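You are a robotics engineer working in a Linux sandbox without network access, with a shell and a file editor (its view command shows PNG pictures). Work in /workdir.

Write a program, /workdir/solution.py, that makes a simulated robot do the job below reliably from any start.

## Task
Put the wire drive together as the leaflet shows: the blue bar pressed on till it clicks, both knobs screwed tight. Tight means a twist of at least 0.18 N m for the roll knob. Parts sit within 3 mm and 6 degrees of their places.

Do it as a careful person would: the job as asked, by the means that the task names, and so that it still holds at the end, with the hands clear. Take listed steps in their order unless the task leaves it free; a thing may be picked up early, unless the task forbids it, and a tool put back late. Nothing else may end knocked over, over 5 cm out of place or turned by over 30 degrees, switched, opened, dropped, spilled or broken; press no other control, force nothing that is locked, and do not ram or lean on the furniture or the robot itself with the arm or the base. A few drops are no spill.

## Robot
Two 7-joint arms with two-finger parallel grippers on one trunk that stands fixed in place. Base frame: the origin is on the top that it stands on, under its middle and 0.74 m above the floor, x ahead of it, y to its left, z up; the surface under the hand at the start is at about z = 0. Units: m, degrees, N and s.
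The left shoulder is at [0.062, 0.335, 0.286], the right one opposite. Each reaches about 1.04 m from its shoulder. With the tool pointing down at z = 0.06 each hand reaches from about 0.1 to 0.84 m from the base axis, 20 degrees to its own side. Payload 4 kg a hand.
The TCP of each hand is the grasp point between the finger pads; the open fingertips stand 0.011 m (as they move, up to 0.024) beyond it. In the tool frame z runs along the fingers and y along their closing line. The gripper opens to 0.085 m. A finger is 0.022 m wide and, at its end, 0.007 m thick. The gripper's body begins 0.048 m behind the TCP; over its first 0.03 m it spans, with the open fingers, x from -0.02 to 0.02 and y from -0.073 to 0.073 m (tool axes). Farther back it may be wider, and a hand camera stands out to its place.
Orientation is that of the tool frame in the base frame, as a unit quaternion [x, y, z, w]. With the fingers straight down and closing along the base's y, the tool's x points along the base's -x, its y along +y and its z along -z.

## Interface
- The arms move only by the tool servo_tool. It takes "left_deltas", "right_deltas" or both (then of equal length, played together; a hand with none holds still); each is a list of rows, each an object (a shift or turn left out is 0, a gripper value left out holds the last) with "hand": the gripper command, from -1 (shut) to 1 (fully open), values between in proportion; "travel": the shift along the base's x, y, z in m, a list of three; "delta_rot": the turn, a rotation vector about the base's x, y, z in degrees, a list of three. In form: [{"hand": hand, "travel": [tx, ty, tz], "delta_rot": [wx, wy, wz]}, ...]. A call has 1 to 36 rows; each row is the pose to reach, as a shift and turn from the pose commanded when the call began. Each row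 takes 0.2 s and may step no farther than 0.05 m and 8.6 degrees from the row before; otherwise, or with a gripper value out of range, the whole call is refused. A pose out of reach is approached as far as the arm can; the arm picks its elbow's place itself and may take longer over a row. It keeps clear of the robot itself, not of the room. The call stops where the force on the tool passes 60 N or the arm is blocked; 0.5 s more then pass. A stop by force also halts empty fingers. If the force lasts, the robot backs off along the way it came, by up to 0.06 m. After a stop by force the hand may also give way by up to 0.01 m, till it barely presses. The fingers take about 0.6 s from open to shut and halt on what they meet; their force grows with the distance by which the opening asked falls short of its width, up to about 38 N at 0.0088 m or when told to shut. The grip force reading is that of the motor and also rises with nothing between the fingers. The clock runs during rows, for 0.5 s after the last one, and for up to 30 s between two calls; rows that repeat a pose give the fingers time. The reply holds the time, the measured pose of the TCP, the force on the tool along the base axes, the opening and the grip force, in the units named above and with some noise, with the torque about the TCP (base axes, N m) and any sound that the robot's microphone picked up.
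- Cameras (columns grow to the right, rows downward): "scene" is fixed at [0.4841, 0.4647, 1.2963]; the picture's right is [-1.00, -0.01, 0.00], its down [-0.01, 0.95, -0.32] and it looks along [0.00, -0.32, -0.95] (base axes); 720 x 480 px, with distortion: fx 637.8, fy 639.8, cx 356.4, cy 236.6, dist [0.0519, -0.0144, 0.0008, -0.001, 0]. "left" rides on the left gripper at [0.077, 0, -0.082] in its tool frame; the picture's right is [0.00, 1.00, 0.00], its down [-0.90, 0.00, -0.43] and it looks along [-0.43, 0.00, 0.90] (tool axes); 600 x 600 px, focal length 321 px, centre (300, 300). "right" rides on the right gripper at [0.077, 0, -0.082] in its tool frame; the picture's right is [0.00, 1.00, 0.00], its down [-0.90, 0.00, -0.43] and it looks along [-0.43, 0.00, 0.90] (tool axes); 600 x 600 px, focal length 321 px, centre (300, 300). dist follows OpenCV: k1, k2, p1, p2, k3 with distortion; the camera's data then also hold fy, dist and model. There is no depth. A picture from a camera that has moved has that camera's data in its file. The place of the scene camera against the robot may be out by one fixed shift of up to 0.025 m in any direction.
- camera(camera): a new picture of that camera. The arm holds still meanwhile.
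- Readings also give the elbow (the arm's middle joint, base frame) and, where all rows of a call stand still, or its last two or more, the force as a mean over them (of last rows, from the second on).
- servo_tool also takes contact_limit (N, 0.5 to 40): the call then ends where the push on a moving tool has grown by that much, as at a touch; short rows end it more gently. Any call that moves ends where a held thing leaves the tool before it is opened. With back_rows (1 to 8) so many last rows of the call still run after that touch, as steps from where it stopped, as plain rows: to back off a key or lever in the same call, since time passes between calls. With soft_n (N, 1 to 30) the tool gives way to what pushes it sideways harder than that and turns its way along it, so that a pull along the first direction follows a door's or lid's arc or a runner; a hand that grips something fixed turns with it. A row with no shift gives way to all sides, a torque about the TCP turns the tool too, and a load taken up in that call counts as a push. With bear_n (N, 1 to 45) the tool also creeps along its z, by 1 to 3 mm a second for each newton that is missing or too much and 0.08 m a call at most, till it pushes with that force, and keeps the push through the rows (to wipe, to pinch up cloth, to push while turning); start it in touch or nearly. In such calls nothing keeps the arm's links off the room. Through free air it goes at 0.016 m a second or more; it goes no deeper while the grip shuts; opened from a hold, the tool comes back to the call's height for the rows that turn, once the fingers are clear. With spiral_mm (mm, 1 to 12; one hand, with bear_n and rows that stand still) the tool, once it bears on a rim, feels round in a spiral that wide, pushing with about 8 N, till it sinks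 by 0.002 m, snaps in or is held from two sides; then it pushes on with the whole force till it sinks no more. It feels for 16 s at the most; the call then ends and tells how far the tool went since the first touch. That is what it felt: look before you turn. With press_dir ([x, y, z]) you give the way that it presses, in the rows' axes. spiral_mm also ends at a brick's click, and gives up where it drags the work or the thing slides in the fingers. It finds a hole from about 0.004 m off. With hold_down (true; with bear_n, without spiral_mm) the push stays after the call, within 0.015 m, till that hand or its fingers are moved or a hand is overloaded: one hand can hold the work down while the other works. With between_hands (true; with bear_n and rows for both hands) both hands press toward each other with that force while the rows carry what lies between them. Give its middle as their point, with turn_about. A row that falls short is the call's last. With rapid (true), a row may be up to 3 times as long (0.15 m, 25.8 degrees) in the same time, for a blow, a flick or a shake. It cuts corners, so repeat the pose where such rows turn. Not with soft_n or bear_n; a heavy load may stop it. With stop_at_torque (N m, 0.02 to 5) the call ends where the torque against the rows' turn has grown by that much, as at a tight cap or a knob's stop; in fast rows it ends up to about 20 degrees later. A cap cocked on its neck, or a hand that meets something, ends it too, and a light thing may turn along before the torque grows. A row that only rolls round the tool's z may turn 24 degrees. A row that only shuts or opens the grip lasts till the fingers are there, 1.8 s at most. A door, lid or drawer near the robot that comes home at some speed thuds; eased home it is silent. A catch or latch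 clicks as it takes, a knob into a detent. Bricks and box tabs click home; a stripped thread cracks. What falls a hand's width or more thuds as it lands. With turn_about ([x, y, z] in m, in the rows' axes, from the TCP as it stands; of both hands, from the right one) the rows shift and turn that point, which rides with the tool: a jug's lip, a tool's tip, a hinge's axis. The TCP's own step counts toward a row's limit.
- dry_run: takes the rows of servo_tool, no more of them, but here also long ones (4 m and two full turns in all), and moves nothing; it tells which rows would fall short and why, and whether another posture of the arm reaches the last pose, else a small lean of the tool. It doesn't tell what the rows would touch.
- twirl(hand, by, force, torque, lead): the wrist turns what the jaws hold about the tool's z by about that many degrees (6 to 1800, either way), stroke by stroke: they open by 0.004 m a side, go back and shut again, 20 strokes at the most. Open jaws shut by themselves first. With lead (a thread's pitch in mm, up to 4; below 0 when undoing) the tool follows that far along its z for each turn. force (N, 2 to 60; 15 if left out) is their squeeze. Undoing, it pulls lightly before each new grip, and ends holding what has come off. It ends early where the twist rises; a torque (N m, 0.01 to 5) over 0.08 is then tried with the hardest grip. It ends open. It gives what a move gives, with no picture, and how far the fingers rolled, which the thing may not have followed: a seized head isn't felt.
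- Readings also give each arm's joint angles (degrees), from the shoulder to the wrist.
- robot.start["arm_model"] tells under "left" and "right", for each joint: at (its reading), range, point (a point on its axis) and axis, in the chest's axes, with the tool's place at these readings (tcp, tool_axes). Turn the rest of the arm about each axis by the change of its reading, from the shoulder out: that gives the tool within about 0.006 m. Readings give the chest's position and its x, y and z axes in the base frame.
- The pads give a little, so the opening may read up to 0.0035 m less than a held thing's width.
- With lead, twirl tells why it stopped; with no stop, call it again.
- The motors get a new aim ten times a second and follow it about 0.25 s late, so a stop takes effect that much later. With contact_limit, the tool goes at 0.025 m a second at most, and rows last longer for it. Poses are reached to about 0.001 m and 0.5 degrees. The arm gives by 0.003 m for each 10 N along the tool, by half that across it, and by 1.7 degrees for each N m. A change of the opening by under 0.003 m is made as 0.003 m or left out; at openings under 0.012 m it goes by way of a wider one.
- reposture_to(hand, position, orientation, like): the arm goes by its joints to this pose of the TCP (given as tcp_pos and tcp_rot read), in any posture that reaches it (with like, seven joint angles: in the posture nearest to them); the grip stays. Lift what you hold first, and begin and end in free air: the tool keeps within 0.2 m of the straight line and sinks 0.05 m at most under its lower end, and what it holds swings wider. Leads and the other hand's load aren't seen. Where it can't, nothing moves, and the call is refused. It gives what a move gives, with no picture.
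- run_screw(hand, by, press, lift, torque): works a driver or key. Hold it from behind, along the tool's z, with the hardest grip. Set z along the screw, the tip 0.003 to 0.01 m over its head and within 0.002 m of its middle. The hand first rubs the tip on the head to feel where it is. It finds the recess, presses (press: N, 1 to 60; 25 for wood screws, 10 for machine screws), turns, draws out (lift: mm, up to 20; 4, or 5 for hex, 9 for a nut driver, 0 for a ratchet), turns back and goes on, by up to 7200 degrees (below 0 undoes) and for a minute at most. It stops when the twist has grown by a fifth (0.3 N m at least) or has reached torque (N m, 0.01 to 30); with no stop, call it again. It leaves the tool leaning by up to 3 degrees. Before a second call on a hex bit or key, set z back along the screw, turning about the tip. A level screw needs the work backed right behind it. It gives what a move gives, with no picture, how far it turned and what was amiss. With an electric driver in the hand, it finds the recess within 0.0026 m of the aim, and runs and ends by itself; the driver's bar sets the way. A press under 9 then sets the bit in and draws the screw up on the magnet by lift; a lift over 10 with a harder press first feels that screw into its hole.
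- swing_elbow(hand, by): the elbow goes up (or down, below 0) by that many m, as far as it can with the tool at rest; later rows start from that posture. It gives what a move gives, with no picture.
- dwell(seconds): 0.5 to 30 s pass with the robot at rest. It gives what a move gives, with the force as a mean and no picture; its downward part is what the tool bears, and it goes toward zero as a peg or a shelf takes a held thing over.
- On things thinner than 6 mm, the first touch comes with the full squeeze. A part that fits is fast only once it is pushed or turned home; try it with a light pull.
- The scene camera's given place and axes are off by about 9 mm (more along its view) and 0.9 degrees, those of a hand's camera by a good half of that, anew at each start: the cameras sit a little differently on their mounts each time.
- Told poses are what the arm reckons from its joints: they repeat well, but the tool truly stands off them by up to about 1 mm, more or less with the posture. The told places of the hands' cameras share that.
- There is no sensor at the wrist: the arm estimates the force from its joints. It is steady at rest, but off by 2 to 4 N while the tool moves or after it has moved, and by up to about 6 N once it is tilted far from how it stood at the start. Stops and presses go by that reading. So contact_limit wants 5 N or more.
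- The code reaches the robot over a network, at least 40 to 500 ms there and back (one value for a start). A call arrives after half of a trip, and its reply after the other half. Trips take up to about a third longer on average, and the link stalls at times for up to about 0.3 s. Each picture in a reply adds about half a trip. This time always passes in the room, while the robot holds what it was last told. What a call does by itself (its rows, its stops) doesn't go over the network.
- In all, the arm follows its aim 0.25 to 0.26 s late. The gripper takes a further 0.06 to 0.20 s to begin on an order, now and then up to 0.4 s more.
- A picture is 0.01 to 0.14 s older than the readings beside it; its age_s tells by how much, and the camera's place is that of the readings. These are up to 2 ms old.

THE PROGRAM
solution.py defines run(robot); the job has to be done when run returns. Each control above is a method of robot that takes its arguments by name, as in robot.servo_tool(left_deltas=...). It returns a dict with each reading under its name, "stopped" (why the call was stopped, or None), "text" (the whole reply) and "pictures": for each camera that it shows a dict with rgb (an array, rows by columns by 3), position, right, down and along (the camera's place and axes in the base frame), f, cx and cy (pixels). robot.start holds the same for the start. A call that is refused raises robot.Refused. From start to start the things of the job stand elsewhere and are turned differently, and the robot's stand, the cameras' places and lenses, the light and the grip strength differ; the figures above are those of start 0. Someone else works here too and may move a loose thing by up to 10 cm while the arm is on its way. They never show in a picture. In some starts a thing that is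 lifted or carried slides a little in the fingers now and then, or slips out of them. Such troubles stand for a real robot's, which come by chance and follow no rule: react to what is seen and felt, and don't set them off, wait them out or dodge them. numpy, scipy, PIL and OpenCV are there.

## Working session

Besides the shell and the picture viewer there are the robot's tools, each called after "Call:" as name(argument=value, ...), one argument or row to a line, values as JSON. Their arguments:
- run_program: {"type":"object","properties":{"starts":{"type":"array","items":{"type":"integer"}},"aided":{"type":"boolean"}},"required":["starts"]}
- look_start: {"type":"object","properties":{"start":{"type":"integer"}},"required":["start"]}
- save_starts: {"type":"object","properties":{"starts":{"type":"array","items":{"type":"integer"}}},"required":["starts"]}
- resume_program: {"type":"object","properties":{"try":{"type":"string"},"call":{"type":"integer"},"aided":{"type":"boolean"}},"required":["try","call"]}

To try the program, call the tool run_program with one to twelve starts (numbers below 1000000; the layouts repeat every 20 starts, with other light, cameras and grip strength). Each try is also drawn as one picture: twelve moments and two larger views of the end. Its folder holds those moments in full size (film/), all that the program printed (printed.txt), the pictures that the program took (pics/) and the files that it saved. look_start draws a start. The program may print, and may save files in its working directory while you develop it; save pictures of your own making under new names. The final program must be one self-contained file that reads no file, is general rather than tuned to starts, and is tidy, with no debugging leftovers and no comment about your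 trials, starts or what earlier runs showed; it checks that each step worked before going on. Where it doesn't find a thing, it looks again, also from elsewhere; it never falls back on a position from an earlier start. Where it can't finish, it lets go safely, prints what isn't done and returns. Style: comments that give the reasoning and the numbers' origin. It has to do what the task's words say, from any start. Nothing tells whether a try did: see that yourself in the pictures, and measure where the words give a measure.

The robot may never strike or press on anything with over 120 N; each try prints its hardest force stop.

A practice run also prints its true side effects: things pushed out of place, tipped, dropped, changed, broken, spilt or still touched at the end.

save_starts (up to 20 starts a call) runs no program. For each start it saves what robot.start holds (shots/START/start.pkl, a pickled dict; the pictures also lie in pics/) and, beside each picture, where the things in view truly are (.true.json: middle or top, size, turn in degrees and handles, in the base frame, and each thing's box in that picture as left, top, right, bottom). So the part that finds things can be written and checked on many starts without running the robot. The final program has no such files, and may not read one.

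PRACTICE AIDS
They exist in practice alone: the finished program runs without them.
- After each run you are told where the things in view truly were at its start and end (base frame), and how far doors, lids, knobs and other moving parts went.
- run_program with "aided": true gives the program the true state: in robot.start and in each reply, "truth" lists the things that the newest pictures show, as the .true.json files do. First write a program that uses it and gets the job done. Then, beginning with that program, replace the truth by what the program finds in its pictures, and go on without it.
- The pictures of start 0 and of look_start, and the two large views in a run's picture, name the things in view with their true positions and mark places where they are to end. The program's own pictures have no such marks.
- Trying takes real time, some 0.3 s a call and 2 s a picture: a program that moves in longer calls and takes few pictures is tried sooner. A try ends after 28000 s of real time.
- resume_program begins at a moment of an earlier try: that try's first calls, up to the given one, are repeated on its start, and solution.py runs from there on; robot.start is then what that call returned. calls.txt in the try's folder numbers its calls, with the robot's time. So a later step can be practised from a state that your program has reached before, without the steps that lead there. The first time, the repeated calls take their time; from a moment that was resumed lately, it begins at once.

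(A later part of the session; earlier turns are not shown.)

View /workdir/pics/t.png

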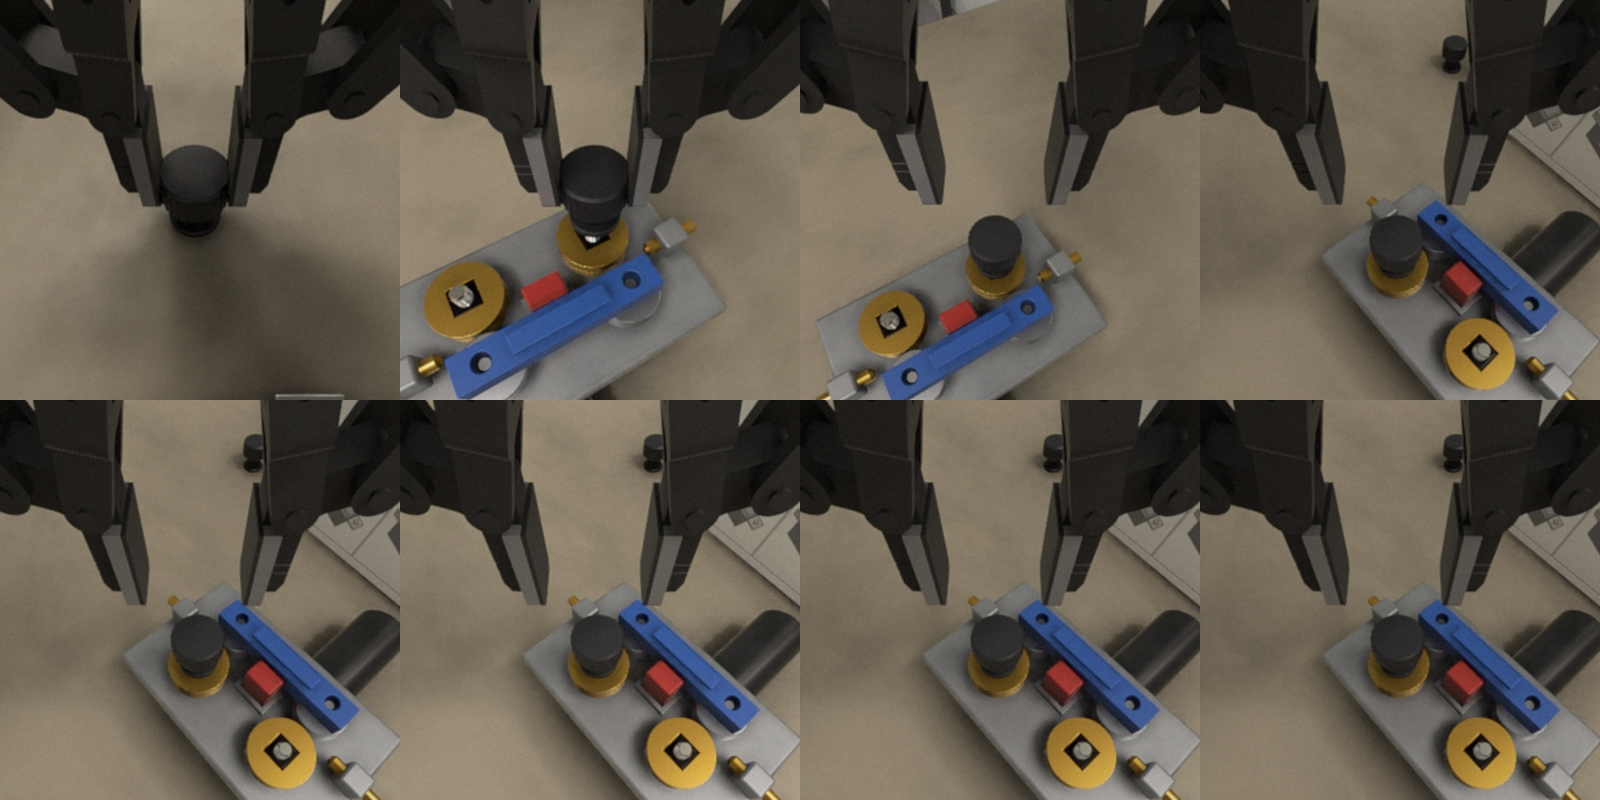

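```bash
cd /workdir && ls && cat build.sh && cat dev/tail.py && cat src/a_geometry.py
```

```text
build.sh
dev
pics
runs
shots
solution.py
src
start0
#!/bin/bash
# build.sh final | build.sh [flag=value,...]
cd /workdir
if [ "$1" = final ]; then cat src/[a-z]_*.py > solution.py
else (cat src/[a-z]_*.py; sed "s/DEVFLAGS/$1/" dev/tail.py) > solution.py; fi
python3 -c "import ast;ast.parse(open('solution.py').read())" && wc -l solution.py


# ============================================================================ DEV ONLY
import pickle, functools, time, traceback, zlib
np.set_printoptions(precision=1, suppress=True, linewidth=220)
TRACE, TAPE, DEPTH = [], [], [0]
DEV = dict(DEVFLAGS)


def show(x):
    if isinstance(x, np.ndarray) and x.shape == (4, 4):
        if x[2, 2] < -0.3:
            return f'T{stance_of(x)}'
        return f'P{np.r_[x[:3, 3], turn_of(x)]}'
    if isinstance(x, Part): return f'<{x.kind.name} {show(x.pose)} d{x.detail:.1f}>'
    if isinstance(x, Kind): return x.name
    if isinstance(x, Grasp): return f'G({show(x.tool)} w{x.width:.0f} {"stage" if x.home is None else "direct"})'
    if isinstance(x, Load): return f'L({x.pose[:3, 3].round(2).tolist()} {turn_of(x.pose @ DOWN)} w{x.width:.1f} s{x.support:.2f})'
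    if isinstance(x, (list, tuple)):
        return '[' + ', '.join(show(y) for y in x) + ']' if len(x) < 10 else f'[{len(x)}]'
    if isinstance(x, float): return f'{x:.2f}'
    if isinstance(x, (View, Arm, Bench, Job)): return ''
    return str(x)


def note(*a):
    TRACE.append(f'{len(TAPE):3d} ' + '  ' * DEPTH[0] + ' '.join(map(str, a)))


def traced(owner, name, after=None, quiet=False):
    f = getattr(owner, name) if owner else globals()[name]
    @functools.wraps(f)
    def g(*a, **k):
        if not quiet: note(name, *[show(x) for x in a if not (isinstance(x, list) and x and isinstance(x[0], tuple))], k or '')
        DEPTH[0] += 1; t0 = time.process_time()
        try:
            r = f(*a, **k)
        except Exception as e:
            if not getattr(e, 'noted', 0): note('!!', type(e).__name__, e); e.noted = 1
            raise
        finally:
            DEPTH[0] -= 1
        dt = time.process_time() - t0
        extra = after(a[0]) if after else ''
        if r is not None or extra: note(' ' + (name if quiet else '') + '->', show(r), extra, f'({dt:.0f}s cpu)' if dt > 3 else '')
        return r
    setattr(owner, name, g) if owner else globals().__setitem__(name, g)


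def arm_state(a):
    r = a.reply
    return f"t{r['time_s']:.0f} {show(a.pose)} q7 {r[a.side + '_joint angles'][6]:.0f} w{a.opening:.1f} F{r[a.side + '_wrist_force']} Tz{r[a.side + '_torque'][2]} " + ' '.join(
        l[:110] for l in r['text'].split('\n') if not l.startswith(('left_', 'right_', 'chest', 'time_s')))


for n in 'install find approach look_at set_down insert press screw tighten recover'.split():
    if hasattr(Job, n): traced(Job, n)
for n in 'take measure_load'.split(): traced(Job, n, lambda j: show(j.load))
for n in 'height_over'.split(): traced(Job, n, lambda j: '.', quiet=True)
for n in 'follow bear twirl'.split(): traced(Arm, n, arm_state, quiet=True)
traced(Arm, 'grip', lambda a: f'{a.opening:.1f}', quiet=True)
traced(Planner, 'grasp', lambda p: '.', quiet=True); traced(Planner, 'resting_place', lambda p: '.', quiet=True)
traced(Bench, 'update', quiet=True)
for n in 'find_leaflet trace_leaflet find_housing housing_in calibrate'.split(): traced(None, n, quiet=True)
_fit = fit_pose
def fit_pose(*a, **k):
    r = _fit(*a, **k)
    import sys
    if sys._getframe(1).f_code.co_name in ('take', 'measure_load', 'height_over'):
        d = inv(a[2]) @ r[0]
        note('fit', show(r[0]), 'moved', (r[0] - a[2])[:3, 3].round(2).tolist(), turn_of(d), f's{r[1]:.2f}')
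    return r


class Recorder:
    def __init__(s, robot): s.robot, s.start, s.Refused = robot, robot.start, robot.Refused
    def __getattr__(s, name):
        def call(**k):
            r = getattr(s.robot, name)(**k)
            TAPE.append((name, k, {**r, 'pictures': {c: {**p, 'rgb': None} for c, p in r.get('pictures', {}).items()}}))
            if name == 'dry_run' and 'every row' not in r['text']: note('dry', r['text'][:200])
            if name == 'camera': note('pic')
            return r
        return call


if DEV.get('noscrew'):
    Job.screw = lambda s, *a: note('skip')
    _h = Job.height_over
    Job.height_over = lambda s, k, seat: (lambda h: 0.0 if k is KNOB and h is not None else h)(_h(s, k, seat))
    Job.screw = lambda s, *a: True
_run = run
def run(robot):
    t0 = time.time()
    try:
        _run(Recorder(robot))
    except Exception:
        note(traceback.format_exc()); print(traceback.format_exc()[-600:])
    finally:
        if 'REPLAY' not in globals():
            open('trace.txt', 'w').write('\n'.join(TRACE) + '\n')
            pickle.dump(({**robot.start, 'pictures': {}}, TAPE, TRACE), open('log.pkl', 'wb'))
        print(f'{len(TAPE)} calls, {time.time() - t0:.0f} s;', list(dict.fromkeys(l.split('!! ')[1].replace('Setback ', '') for l in TRACE if '!! ' in l)))
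"""Put the wire drive together as its leaflet shows.

Both hand cameras survey the table for the leaflet and the drive's housing. The hand on the
leaflet's open side then does the work and the other one is parked. Its camera is calibrated
on the housing, and every part is measured on the table, again in the fingers, and once more
in its place. Parts that lie too far out, too close to something, or on their side are first
stood on a free spot.

Lengths are in mm and angles in degrees; only the calls to the robot use metres. A pose is a
4 x 4 matrix. Sizes of things and of the hand were measured in hand-camera pictures.
"""
import functools
import itertools
from collections import namedtuple

import cv2
import numpy as np
from numpy.linalg import inv, norm
from scipy.optimize import least_squares
from scipy.spatial.transform import Rotation

UP = np.array([0.0, 0.0, 1.0])


class Setback(Exception):
    """One attempt failed; the step may be tried again."""


class Unfinished(Exception):
    """The job cannot be finished."""


# ---------------------------------------------------------------------------- geometry

def shift(x=0.0, y=0.0, z=0.0):
    pose = np.eye(4)
    pose[:3, 3] = x, y, z
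    return pose


def turn(x=0.0, y=0.0, z=0.0):
    """The turn given by a rotation vector."""
    pose = np.eye(4)
    pose[:3, :3] = Rotation.from_rotvec([x, y, z], degrees=True).as_matrix()
    return pose


def nudge(values):
    return shift(*values[:3]) @ turn(*values[3:6])


def turn_of(pose):
    return Rotation.from_matrix(pose[:3, :3]).as_rotvec(degrees=True)


def yaw_of(pose):
    return np.degrees(np.arctan2(pose[1, 0], pose[0, 0]))


def apply(pose, points):
    return points @ pose[:3, :3].T + pose[:3, 3]


def unit(vector):
    return vector / np.maximum(norm(vector, axis=-1, keepdims=True), 1e-9)


def angle_between(a, b):
    return np.degrees(np.arctan2(norm(np.cross(a, b)), a @ b))


def apart(a, b):
    """Distance between the origins of two poses."""
    return norm(a[:3, 3] - b[:3, 3])


def circle(count):
    angles = np.linspace(0, 2 * np.pi, count, endpoint=False)
    return np.c_[np.cos(angles), np.sin(angles), np.zeros(count)]


class Solid:
    """A box, or a drum round its own z axis."""

    def __init__(self, pose, half, is_round=False):
        self.pose, self.half, self.is_round = pose, np.array(half, float), is_round

    def moved(self, pose):
        return Solid(pose @ self.pose, self.half, self.is_round)

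    def grown(self, margin):
        return Solid(self.pose, self.half + margin, self.is_round)

    def local(self, points):
        return (points - self.pose[:3, 3]) @ self.pose[:3, :3]

    def distance(self, points):
        """Distance of points from the surface, negative inside."""
        local = self.local(points)
        over = np.abs(local) - self.half
        if self.is_round:
            over = np.c_[np.hypot(local[:, 0], local[:, 1]) - self.half[0], over[:, 2]]
        return norm(np.maximum(over, 0), axis=1) + np.minimum(over.max(1), 0)

    def hides(self, points, eye):
        """Which lines of sight from the eye to the points pass through the solid."""
        start = self.local(eye)
        way = self.local(points) - start + 1e-9
        low, high = (-self.half - start) / way, (self.half - start) / way
        enter, leave = np.minimum(low, high), np.maximum(low, high)
        if self.is_round:
            square = (way[:, :2] ** 2).sum(1)
            middle = -(way[:, :2] @ start[:2]) / square
            outside = (start[:2] @ start[:2] - self.half[0] ** 2) / square
            chord = np.sqrt(np.maximum(middle ** 2 - outside, 0))
            enter[:, :2], leave[:, :2] = (middle - chord)[:, None], (middle + chord)[:, None]
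        enter, leave = enter.max(1), leave.min(1)
        return (enter < leave) & (enter < 1) & (leave > 0)

    def corners(self):
        if self.is_round:
            signs = np.vstack([circle(24) + UP, circle(24) - UP])
        else:
            signs = np.array(list(itertools.product((-1, 1), repeat=3)))
        return apply(self.pose, signs * self.half)

    def skin(self, step):
        """Points on the surface, no more than about `step` apart."""
        ticks = [np.linspace(-1, 1, int(np.ceil(2 * half / step)) + 1) for half in self.half]
        grid = np.stack(np.meshgrid(*ticks), -1).reshape(-1, 3)
        grid = grid[np.abs(grid).max(1) == 1]
        if self.is_round:
            grid[:, :2] = unit(grid[:, :2]) * np.abs(grid[:, :2]).max(1, keepdims=True)
        return apply(self.pose, grid * self.half)

    def rims(self):
        """Points along the edges, the edges' directions and the two faces' normals (own axes)."""
        if self.is_round:
            out = np.tile(circle(int(3 * self.half[0]) + 8), (2, 1))
            ends = np.repeat([UP, -UP], len(out) // 2, axis=0)
            return (out + ends) * self.half, np.cross(UP, out), out, ends
        rows = []
        for axis, one, two in itertools.product(range(3), (-1, 1), (-1, 1)):
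            along, first, second = np.roll(np.eye(3), -axis, axis=0) * [[1], [one], [two]]
            for share in np.linspace(-0.8, 0.8, int(min(self.half[axis], 20)) + 1):
                rows.append([(share * along + first + second) * self.half, along, first, second])
        return np.array(rows).transpose(1, 0, 2)

    def edges(self, eye, creases):
        """Points and directions of the outline, and of the creases between two seen faces."""
        eye = self.local(eye)
        points, along, first, second = self.rims()
        sight = unit(eye - points)
        one, two = (first * sight).sum(1), (second * sight).sum(1)
        # A face seen nearly edge-on puts its crease too close to the outline to tell apart.
        shown = (one * two < 0) | (creases & (np.minimum(one, two) > 0.2))
        points, along = points[shown], along[shown]
        if self.is_round and np.hypot(*eye[:2]) > 2 * self.half[0] and self.half[2] > 3:
            share = self.half[0] / np.hypot(*eye[:2])
            toward = unit(eye * [1, 1, 0])
            for side, level in itertools.product((-1, 1), (-0.6, 0, 0.6)):
                out = share * toward + side * np.sqrt(1 - share ** 2) * np.cross(UP, toward)
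                points = np.vstack([points, (out + level * UP) * self.half])
                along = np.vstack([along, UP])
        return apply(self.pose, points), along @ self.pose[:3, :3].T

    def mouth(self):
        """Points and directions of the upper rim, for a solid that stands for a hole."""
        points, along, first, second = self.rims()
        upper = (first + second)[:, 2] > 0
        return apply(self.pose, points[upper]), along[upper] @ self.pose[:3, :3].T


def box(x0, x1, y0, y1, z0, z1):
    low, high = np.minimum([x0, y0, z0], [x1, y1, z1]), np.maximum([x0, y0, z0], [x1, y1, z1])
    return Solid(shift(*(low + high) / 2), (high - low) / 2)


def block(length, width, z0, z1, x=0.0, y=0.0):
    return box(x - length / 2, x + length / 2, y - width / 2, y + width / 2, z0, z1)


def drum(radius, z0, z1, x=0.0, y=0.0):
    return Solid(shift(x, y, (z0 + z1) / 2), (radius, radius, (z1 - z0) / 2), True)


def rod(radius, start, end):
    way = np.subtract(end, start)
    axis = unit(np.cross(UP, way)) * angle_between(UP, way)
    pose = shift(*np.add(start, end) / 2) @ turn(*axis)
    return Solid(pose, (radius, radius, norm(way) / 2), True)


def placed(solids, pose, margin=0.0):
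    return [solid.moved(pose).grown(margin) for solid in solids]


def hidden_by(solids, points, eye):
    hidden = np.zeros(len(points), bool)
    for solid in solids:
        hidden |= solid.hides(points, eye)
    return hidden


# ---------------------------------------------------------------------------- the things

class Shape:
    """Solids, the holes in their tops, and which of them show as edges in a picture."""

    def __init__(self, solids, holes=(), traced=None):
        self.solids, self.holes, self.traced = solids, holes, traced

    def edges(self, eye):
        pieces = [solid.edges(eye, creases=not self.traced) for solid in self.traced or self.solids]
        pieces += [hole.mouth() for hole in self.holes]
        points, along = (np.vstack(column) for column in zip(*pieces))
        shown = ~hidden_by([solid.grown(-0.3) for solid in self.solids], points, eye)
        return points[shown], along[shown]


# The housing's frame: origin on the table under the guide's socket, x along the wire, y away
# from the motor. Its place is measured on the four black collars and the socket's mouth.
SHAFTS, PINS = [(34, 19.1), (-34, 19.1)], [(34, -15.5), (-34, -15.5)]
PIN_TOP = 80.5
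COLLARS = ([drum(11.9, 58, 61, *at) for at in SHAFTS] + [drum(8.9, 58, 61, *at) for at in PINS])
HOUSING = Shape(
    [box(-76, 76, -44, 47, 0, 58), block(196, 26, 0, 6), block(25, 18.5, 58, 62.2),
     rod(21, (-25, -125, 28), (-25, -40, 28)), *COLLARS]
    + [solid for at in SHAFTS for solid in (block(12.6, 12.6, 61, 71, *at), drum(4, 71, PIN_TOP, *at))]
    + [solid for at in PINS for solid in (drum(5.6, 61, 73.5, *at), drum(3.4, 73.5, PIN_TOP, *at))]
    + [solid for side in (-1, 1) for solid in (block(14, 14, 58, 73, 69 * side),
                                               rod(3, (52 * side, 0, 67), (85 * side, 0, 67)))],
    holes=[block(19.2, 13.1, 58, 62.2)], traced=COLLARS)

# The leaflet is an A3 board, 265 high, that leans back by 30 degrees on a foot. Its frame:
# origin in the middle of the board's lower edge, x along that edge, y to the back.
LEAFLET_LENGTH, LEAFLET_LEAN = 420, 30


def leaflet_solids(pose, length):
    """Board and foot, grown by the 8 mm to which their place is known."""
    return placed([box(-length / 2, length / 2, 0, 6, 0, 306).moved(turn(x=-LEAFLET_LEAN)),
                   box(-length / 2, length / 2, 0, 195, 0, 4)], pose, 8)


# The board's face, and the frame that is printed 8 mm inside its edge.
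BOARD = Shape(placed([block(LEAFLET_LENGTH - 2 * inset, 0.1, inset, 306 - inset) for inset in (0, 8)],
                     turn(x=-LEAFLET_LEAN)))

# The robot's own post with its clamp and pole, and the feet of the arms.
STAND = [drum(52, 0, 72), box(-75, 66, -33, 33, 70, 97), drum(45, 97, 400, -55),
         drum(50, 0, 300, 60, 335), drum(50, 0, 300, 60, -335)]


class Kind(Shape):
    """A kind of part. Its frame has its origin in the middle of the part, z up.

    The solids and holes are given from its underside, and as pictures show them: chamfers
    set their edges in a little. `period` is the turn after which it looks and fits the same,
    0 if it is round. `topples` are the other ways in which it can lie. Of its `seats` on the
    housing it first meets something `entry` higher up, and drops by itself to `drop` above.
    To put it there the fingertips hold it `tips` above its underside, at one of the `offsets`
    from its middle; to move or right it, the pads close on a point `waist` above its underside.
    """

    def __init__(self, name, height, solids, holes, period, topples, seats, entry, drop,
                 tips, offsets, waist):
        centred = shift(z=-height / 2)
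        super().__init__(placed(solids, centred), placed(holes, centred))
        self.name, self.height, self.period = name, height, period
        self.seats = [shift(x, y, z + height / 2) for x, y, z in seats]
        self.entry, self.drop = entry, drop
        self.tips, self.offsets, self.waist = tips - height / 2, offsets, waist - height / 2
        self.is_round = solids[0].is_round
        self.skin = np.vstack([solid.skin(4) for solid in self.solids])
        self.corners = np.vstack([solid.corners() for solid in self.solids])
        self.corners[:, 2] *= height / np.ptp(self.corners[:, 2])
        self.rests = [self.resting(pose) for pose in [np.eye(4), *topples]]

    def resting(self, pose):
        """The same pose, raised or lowered till the part touches the table."""
        return shift(z=-apply(pose, self.corners)[:, 2].min()) @ pose

    def grips(self):
        """The tool's yaws on the part at which the pads meet it squarely, and its width there."""
        if self.is_round:
            return [(yaw, np.ptp(self.corners[:, 0])) for yaw in range(0, 360, 10)]
        widths = np.ptp(self.corners[:, ::-1], axis=0)[1:]
        return [(90 * side, widths[side % 2]) for side in range(4) if widths[side % 2] < FULLY_OPEN]


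GUIDE = Kind('wire guide', 26, [block(17.7, 11.8, 0.1, 25.9)], [], 180, [turn(x=90), turn(y=90)],
             [(0, 0, 58)], entry=4.2, drop=0, tips=9, offsets=[0], waist=19)
DRIVE = Kind('drive roll', 12, [drum(18, 0.1, 11.9)], [block(13.9, 13.9, 0, 11.9)], 90, [turn(y=90)],
             [(*at, 61) for at in SHAFTS], entry=10, drop=0, tips=3.5, offsets=[0, -4, 4], waist=19)
PRESSURE = Kind('pressure roll', 12, [drum(15, 0.45, 11.55)], [drum(6.2, 0, 11.55)], 0, [turn(y=90)],
                [(*at, 61) for at in PINS], entry=12.5, drop=0, tips=3.5, offsets=[0, -5, 5], waist=19)
BAR = Kind('keeper bar', 15.5, [block(92, 15.9, 0.3, 12.7), block(43.3, 7.9, 12.7, 15.1)],
           [drum(4, 0, 12.7, x) for x in (-34, 34)], 180, [turn(x=90)],
           [(0, -15.5, 74)], entry=6.5, drop=2.5, tips=3, offsets=[0, -22, 22], waist=15)
KNOB = Kind('roll knob', 31, [drum(11.3, 0.5, 3.3), drum(7.7, 3.3, 16.9), drum(13.5, 16.9, 30.5)], [], 0,
            [turn(y=86), turn(y=180)],
            [(*at, 73) for at in SHAFTS], entry=7.5, drop=7.5, tips=19, offsets=[0], waist=24)
KINDS = [GUIDE, DRIVE, PRESSURE, BAR, KNOB]  # the leaflet's order


class Part:
    def __init__(self, kind, pose, detail=0.0):
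        self.kind, self.pose = kind, pose
        self.detail = detail  # pixels per mm of the picture in which it was measured

    def solids(self, margin=0.0):
        return placed(self.kind.solids, self.pose, margin)

    def is_upright(self):
        return self.pose[2, 2] > 0.95


# ---------------------------------------------------------------------------- the hand

DOWN = turn(y=180)  # the tool pointing down, closing along y, its camera toward -x
FULLY_OPEN = 85.0
PAD_HALF_WIDTH = 11.0
CAMERA = np.array([77.0, 0.0, -82.0])


def fingertip(opening):
    """How far the fingertips stand beyond the TCP; they swing on links 57 mm long."""
    return min(np.sqrt(57.1 ** 2 - (opening / 2 - 4.9) ** 2) - 32, 24.0)


def finger_solids(opening, tip=None):
    """Pads, their backings, inner links, heels and outer links, in the tool's frame."""
    tip, half, solids = tip or fingertip(opening), opening / 2, []
    heel = np.array([0, half + 25.7, tip - 51])
    knee = np.array([0, 60, heel[2] - np.sqrt(47.7 ** 2 - (60 - heel[1]) ** 2)])
    for side in (-1, 1):
        solids += [box(-x, x, side * half, side * (half + thick), tip - back, tip - front)
                   for x, thick, back, front in ((PAD_HALF_WIDTH, 7.5, 38, 0), (7.5, 14.5, 46, 6.5),
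                                                 (19.5, 15, 80, 39), (14, 33, 58, 44))]
        solids.append(rod(9, heel * [1, side, 1], knee * [1, side, 1]))
    return solids


# The links' cranks, the body, its front, the box on its back, the camera, and the wrist's plate.
PALM = [block(24, 134, -100, -62), drum(44, -310, -95), block(40, 80, -100, -48),
        box(-58, -30, -19, 19, -123, -82), box(40, 101, -17, 17, -140, -80), box(0, 86, -46, 46, -176, -139)]
```

```bash
cd /workdir && cat src/c_arm.py src/d_plan.py
```

```text
# ---------------------------------------------------------------------------- the arms

UPPER_ARM, FOREARM, WRIST_TO_TCP = 421.0, 314.0, 309.5  # from the robot's arm model
MOST_ROLL = 150  # the last joint turns 175 either way; the elbow's own swing takes up the rest


def pose_of(stance):
    """The tool's pose for a stance: its position, its lean about x and y, and its yaw."""
    return shift(*stance[:3]) @ turn(*stance[3:5]) @ turn(z=stance[5]) @ DOWN


def stance_of(pose, near_yaw=0.0):
    lean = unit(np.cross(-UP, pose[:3, 2])) * angle_between(-UP, pose[:3, 2])
    yaw = yaw_of(turn(*-lean) @ pose @ DOWN)
    return np.r_[pose[:3, 3], lean[:2], yaw + 360 * round((near_yaw - yaw) / 360)]


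def between(stances, step, swing=7.0):
    """Poses along straight legs through the stances, no more than a step and a swing apart."""
    poses = []
    for start, end in zip(stances, stances[1:]):
        way = end - start
        count = int(np.ceil(max(norm(way[:3]) / step, norm(way[3:]) / swing)))
        poses += [pose_of(start + way * (done + 1) / count) for done in range(count)]
    return poses


class Arm:
    def __init__(self, robot, side):
        self.robot, self.side = robot, side
        self.outward = 1 if side == 'left' else -1
        self.shoulder = np.array([60.0, 335.0 * self.outward, 286.0])
        self.mount = np.eye(4)  # from the camera's told place to its true one
        self.sounds = []
        self.read(robot.start)

    def read(self, reply):
        self.reply = reply
        self.pose = shift(*np.array(reply[f'{self.side}_tcp_pos']) * 1000)
        self.pose[:3, :3] = Rotation.from_quat(reply[f'{self.side}_tcp_rot']).as_matrix()
        self.opening = reply[f'{self.side}_grip_width'] * 1000
        self.twist = reply[f'{self.side}_torque'][2]
        self.sounds += [line for line in reply.get('text', '').split('\n') if line.startswith('heard')]

    def look(self):
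        return View(self.robot.camera(camera=self.side)['pictures'][self.side], self)

    def to_wrist(self, pose):
        return pose[:3, 3] - WRIST_TO_TCP * pose[:3, 2] - self.shoulder

    def heading(self, pose):
        way = self.to_wrist(pose)
        return np.degrees(np.arctan2(way[1], way[0]))

    def roll_at(self, pose):
        """The wrist's roll with the elbow up, 0 with the camera away from the shoulder.

        It is infinite where the arm would be nearly stretched or folded, or its wrist nearly
        straight or at the end of its bend.
        """
        way = self.to_wrist(pose)
        reach, way = norm(way), unit(way)
        if not 290 < reach < 722:
            return np.inf
        along = (UPPER_ARM ** 2 - FOREARM ** 2 + reach ** 2) / (2 * reach)
        forearm = (reach - along) * way - np.sqrt(UPPER_ARM ** 2 - along ** 2) * unit(UP - way[2] * way)
        if not 14 < angle_between(forearm, pose[:3, 2]) < 112:
            return np.inf
        return np.degrees(np.arctan2(forearm @ pose[:3, 1], forearm @ pose[:3, 0]))

    def reaches(self, *poses):
        return all(abs(self.roll_at(pose)) < MOST_ROLL for pose in poses)

    def stance(self, pose=None):
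        """The stance of a pose, or the present one, its yaw counting whole turns as the wrist does."""
        if pose is None:
            pose, roll = self.pose, -self.outward * self.reply[f'{self.side}_joint angles'][6]
        else:
            roll = self.roll_at(pose)
        return stance_of(pose, self.heading(pose) + 180 + np.clip(roll, -180, 180))

    def rows(self, poses):
        return {f'{self.side}_deltas': [
            {'travel': ((pose - self.pose)[:3, 3] / 1000).tolist(),
             'delta_rot': turn_of(pose @ inv(self.pose)).tolist()} for pose in poses]}

    def can_follow(self, stances):
        """Ask the robot, which also knows its elbow's place and its own body."""
        poses = between(stances, 400, 80)
        return not poses or 'every row is in reach' in self.robot.dry_run(**self.rows(poses))['text']

    def follow(self, stances, step, **options):
        """Move through the stances; tells whether the last one was reached.

        The arm ignores an error under 1 mm after a long step but not after a short one, so the
        last step is 3 mm long, and it is repeated for the arm to settle.
        """
        way = stances[-1] - stances[-2]
        if step > 3 and norm(way[:3]) > 6:
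            stances = [*stances[:-1], stances[-1] - way * 3 / norm(way[:3]), stances[-1]]
        poses = between(stances, step)
        for first in range(0, len(poses), 34):
            some = poses[first:first + 34]
            self.read(self.robot.servo_tool(**self.rows(some + some[-1:] * 2), **options))
            if self.reply['stopped'] or apart(self.pose, some[-1]) > 5:
                return False
        return True

    def move(self, *poses, step=30.0, **options):
        """Move straight through poses that differ by less than half a turn."""
        stances = [self.stance()]
        for pose in poses:
            stances.append(stance_of(pose, stances[-1][5]))
        return self.follow(stances, step, **options)

    def grip(self, opening):
        if abs(opening - self.opening) > 1.5:
            row = {'hand': float(np.clip(2 * opening / FULLY_OPEN - 1, -1, 1))}
            self.read(self.robot.servo_tool(**{f'{self.side}_deltas': [row, row]}))

    def bear(self, force, **options):
        """Push straight down with a force, standing still for 1.6 s or as long as a spiral takes."""
        rows = self.rows([self.pose] * 8)
        self.read(self.robot.servo_tool(**rows, bear_n=force, press_dir=[0, 0, -1], **options))

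    def twirl(self, **options):
        self.read(self.robot.twirl(hand=self.side, **options))


# ---------------------------------------------------------------------------- the table

class Bench:
    """What stands on the table, as far as it has been seen."""

    def __init__(self, housing, leaflet, length):
        self.fitted, self.loose = [], []
        self.place(housing, leaflet, length)

    def place(self, housing, leaflet, length):
        self.housing, self.leaflet = housing, leaflet
        self.board = leaflet_solids(leaflet, length)
        self.fixed_points = np.vstack([solid.skin(10) for solid in self.board + STAND]
                                      + [solid.skin(4) for solid in placed(HOUSING.solids, housing)])

    def fixtures(self):
        return (self.board + STAND + placed(HOUSING.solids, self.housing, 3)
                + [solid for part in self.fitted for solid in part.solids(2)])

    def obstacles(self, but=None):
        """Points on everything that the hand must not touch."""
        return np.vstack([self.fixed_points] + [apply(part.pose, part.kind.skin)
                                                for part in self.fitted + self.loose if part is not but])

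    def update(self, view):
        """Take in the loose parts that a picture shows, and return them."""
        tints = Tints(view, self.fixtures())
        seen = spot_parts(view, tints, self.fixtures())
        for old in list(self.loose):
            twin = next((new for new in seen if apart(new.pose, old.pose) < 16), None)
            if twin is None:
                body = view.silhouette(old.solids(-1)) > 0
                if body.sum() > 20 and tints.table[body].mean() > 0.7:
                    self.loose.remove(old)
            elif twin.detail > min(old.detail, 1.2):
                self.loose.remove(old)
            else:
                seen.remove(twin)
        self.loose += seen
        return seen

    def free_spots(self):
        """Places with room for a part and the fingers.

        They lie between things that stand on the table, so they are surely on it too.
        """
        standing = [(0, 0), (60, 335), (60, -335), self.housing[:2, 3], self.leaflet[:2, 3]]
        outline = cv2.convexHull(np.float32(standing))
        obstacles = self.obstacles()
        obstacles = obstacles[obstacles[:, 2] < 100, :2]
        return [(x, y) for x in range(0, 900, 25) for y in range(-500, 500, 25)
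                if cv2.pointPolygonTest(outline, (x, y), True) > 20
                and norm(obstacles - (x, y), axis=1).min() > 60]


# ---------------------------------------------------------------------------- planning

STAND_OFF = 70.0   # the last look at a part is taken from so far back
PICK_GAP = 10.0    # the fingers come down so much wider than the part
RELEASE_GAP = 5.0  # and let go of it on the housing by so much
LOOSE_HEIGHT = 31.0  # the tallest part; one may stand anywhere, unseen

# The tool's pose on a part, the part's width there, and the tool's pose that then seats the
# part: None if the grasp is only good for moving it on the table.
Grasp = namedtuple('Grasp', 'tool width home')
# A part in the fingers, with its pose in the tool's frame and the support for that pose.
Load = namedtuple('Load', 'kind pose width support')


@functools.lru_cache(maxsize=64)
def hand_solids(width, gap):
    """The hand as it opens by a gap round a width. The palm, known less well, counts as 4 mm larger."""
    solids = finger_solids(width + gap, fingertip(width)) + placed(PALM, np.eye(4), 4)
    return solids, np.vstack([solid.corners() for solid in solids])


def clearance(tool, width, gap, obstacles, load=None, floor=0.0):
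    """The least distance from the hand and its load to the obstacles and the floor."""
    solids, corners = hand_solids(width, gap)
    if load:
        solids = solids + placed(load.kind.solids, load.pose)
        corners = np.vstack([corners, apply(load.pose, load.kind.corners)])
    local = apply(inv(tool), obstacles)
    local = local[((local > corners.min(0) - 20) & (local < corners.max(0) + 20)).all(1)]
    return min([20, apply(tool, corners)[:, 2].min() - floor]
               + [solid.distance(local).min() for solid in solids if len(local)])


def lean_of(tool):
    return angle_between(tool[:3, 2], -UP)


class Planner:
    """Chooses grasps, viewpoints and routes for one arm."""

    def __init__(self, arm, bench):
        self.arm, self.bench = arm, bench
        self.failed = []  # tool poses that did not work out; others are tried first

    def effort(self, tool):
        """Lower for an upright tool with its wrist in mid-range, and near its present yaw."""
        swing = abs(self.arm.stance(tool)[5] - self.arm.stance()[5])
        failures = sum(apart(tool, old) < 15 and norm(turn_of(inv(old) @ tool)) < 25 for old in self.failed)
        return 3 * lean_of(tool) + max(abs(self.arm.roll_at(tool)) - 90, 0) + 0.3 * swing + 150 * failures

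    def holds(self, kind, seat):
        """Grasps, given in a part's frame, in which the hand can seat it; each with a cost."""
        obstacles, found = self.bench.obstacles(), []
        for (yaw, width), offset in itertools.product(kind.grips(), kind.offsets):
            hold = turn(z=yaw) @ shift(offset, 0, kind.tips + fingertip(width)) @ DOWN
            tool = seat @ hold
            if self.arm.reaches(tool, shift(z=80) @ tool):
                room = clearance(tool, width, RELEASE_GAP, obstacles)
                if room > 1.2:
                    cost = 60 * max(2.8 - room, 0) + 2 * abs(offset)
                    found.append((cost + max(abs(self.arm.roll_at(tool)) - 90, 0), Grasp(hold, width, tool)))
        return found

    def best(self, options, part):
        """The cheapest of (cost, grasp) options that has room; tight ones come last."""
        obstacles = self.bench.obstacles(but=part)
        options = [(cost + self.effort(grasp.tool), grasp) for cost, grasp in options
                   if self.arm.reaches(grasp.tool, grasp.tool @ shift(z=-STAND_OFF))]
        rooms, tight = {}, []
        for _, grasp in sorted(options, key=lambda option: option[0]):
            key = grasp.tool.round(2).tobytes()
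            if key not in rooms:
                # The fingertips come near the table on purpose, so it counts as lower.
                rooms[key] = min(clearance(grasp.tool @ shift(z=-back), grasp.width, PICK_GAP,
                                           obstacles, floor=-2) for back in (0, STAND_OFF))
                if rooms[key] > 4:
                    yield grasp
                elif rooms[key] > 1:
                    tight.append(grasp)
        yield from tight

    def direct_grasps(self, part, holds):
        turns = [turn(z=yaw) for yaw in range(0, 360, part.kind.period or 10)]
        return self.best([(cost, hold._replace(tool=part.pose @ same @ hold.tool))
                          for cost, hold in holds for same in turns if part.is_upright()], part)

    def free_grasps(self, part):
        """Grasps with level pads and any lean of the tool, for moving or righting a part."""
        kind, options = part.kind, []
        for (yaw, width), pitch in itertools.product(kind.grips(), (0, -15, 15, -30, 30, -45, 45, -55, 55)):
            closing = (part.pose @ turn(z=yaw))[:3, 1]
            if abs(closing[2]) > 0.05:
                continue
            axes = turn(z=np.degrees(np.arctan2(-closing[0], closing[1]))) @ turn(y=pitch) @ DOWN
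            for offset in (0, -22, 22, -35, 35) if kind is BAR else (0, -5, 5):
                # The pads' square ends are centred on this point; their corners stay off the table.
                point = apply(part.pose @ turn(z=yaw), np.array([offset, 0, kind.waist]))
                point[2] = max(point[2], 3 + PAD_HALF_WIDTH * (abs(axes[2, 0]) + abs(axes[2, 2])))
                tool = shift(*point) @ axes @ shift(z=PAD_HALF_WIDTH - fingertip(width))
                # Righting a part shares the quarter turn between taking it and setting it down.
                after = lean_of(inv(part.pose) @ tool)
                options.append((4 * min(after, 180 - after) + 2 * abs(offset), Grasp(tool, width, None)))
        return self.best(options, part)

    def resting_place(self, load, holds):
        """The tool's pose that sets the load down on a free spot, upright if it can.

        With `holds`, the part must then lie so that it can be taken straight to its seat.
        """
        obstacles = self.bench.obstacles()
        spots = sorted(self.bench.free_spots(),
                       key=lambda spot: abs(norm(spot - self.arm.shoulder[:2]) - 520)
                       + 0.3 * norm(spot - self.arm.pose[:2, 3]))
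        kind = load.kind
        flips = [turn(), turn(x=180)] if kind in (DRIVE, PRESSURE) else [turn()]
        for rest, flip, (yaw, _) in itertools.product(kind.rests, flips, kind.grips()):
            lying = rest @ flip @ turn(z=yaw)
            tool = lying @ inv(load.pose)
            if lean_of(tool) > 60 or abs(tool[2, 1]) > 0.1 or lying[2, 2] < -0.5 and len(flips) == 1:
                continue
            for spot in spots[:40]:
                places = [shift(*spot) @ turn(z=yaw) for yaw in range(0, 360, 20)]
                places = [place for place in places
                          if self.arm.reaches(place @ tool, place @ tool @ shift(z=-STAND_OFF))]
                for place in sorted(places, key=lambda place: self.effort(place @ tool)):
                    part = Part(kind, place @ rest @ turn(z=yaw))
                    if clearance(place @ tool, load.width, PICK_GAP, obstacles, floor=-2) > 3 and (
                            not holds or not part.is_upright() or next(self.direct_grasps(part, holds), None)):
                        return place @ tool
            return None
        return None

    def grasp(self, part, holds):
        """The best way to take a part: for its seat, or else for a better place on the table."""
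        for grasp in self.direct_grasps(part, holds):
            return grasp
        for grasp in itertools.islice(self.free_grasps(part), 12):
            load = Load(part.kind, inv(grasp.tool) @ part.pose, grasp.width, 0)
            if self.resting_place(load, holds) is not None:
                return grasp
        return None

    def vantages(self, point, distance, leans=(0, 20, 40)):
        """Poses from which the open hand points at a point and its camera sees it, best first."""
        outward = unit(np.cross(point - self.arm.shoulder, UP))
        tools = [shift(*point) @ turn(*lean * outward) @ turn(z=yaw) @ DOWN @ shift(z=-distance)
                 for lean in leans for yaw in range(0, 360, 30)]
        obstacles = self.bench.obstacles()
        return [tool for tool in sorted(filter(self.arm.reaches, tools), key=self.effort)
                if clearance(tool, FULLY_OPEN, 0, obstacles, floor=LOOSE_HEIGHT) > 15
                and not hidden_by(self.bench.board + STAND, point[None], apply(tool, CAMERA))[0]]

    def routes(self, goal, load):
        """Clear ways to the goal, the lowest first: up, across, and down.

        Where the camera would swing into the leaflet, the way bends out in front of it, or the
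        turning is done before or after.
        """
        start, end = self.arm.stance(), self.arm.stance(goal)
        obstacles = self.bench.obstacles()
        most_roll = max(MOST_ROLL, abs(self.arm.roll_at(self.arm.pose))) + 12
        rooms = {}

        def is_clear(stances, room, floor):
            for pose in between(stances, 25, 12):
                key = (pose.round(1).tobytes(), floor)
                if key not in rooms:
                    rooms[key] = clearance(pose, self.arm.opening, 0, obstacles, load, floor)
                if rooms[key] < room or not abs(self.arm.roll_at(pose)) <= most_roll:
                    return False
            return True

        if norm(end[:2] - start[:2]) < 15 and is_clear([start, end], 5, 0):
            yield [start, end]
        lowest = min(start[2], end[2])
        for height in np.arange(lowest, max(lowest, 300) + 1, 15):
            first, last = (np.r_[at[:2], max(at[2], height), at[3:]] for at in (start, end))
            if not is_clear([last + 1e-3, last], 10, LOOSE_HEIGHT) or not is_clear([last, end], 2, 0):
                continue
            for bend, shares in itertools.product((0, 80, 160), ((0.5, 0.5), (0, 1), (1, 1), (0, 0))):
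                middle = (first + last)[:5] / 2 - bend * np.r_[self.bench.leaflet[:3, 1], 0, 0]
                across = [first, *(np.r_[middle, start[5] + share * (end - start)[5]] for share in shares), last]
                if is_clear(across, 10, LOOSE_HEIGHT):
                    yield [start, *across, end]
```

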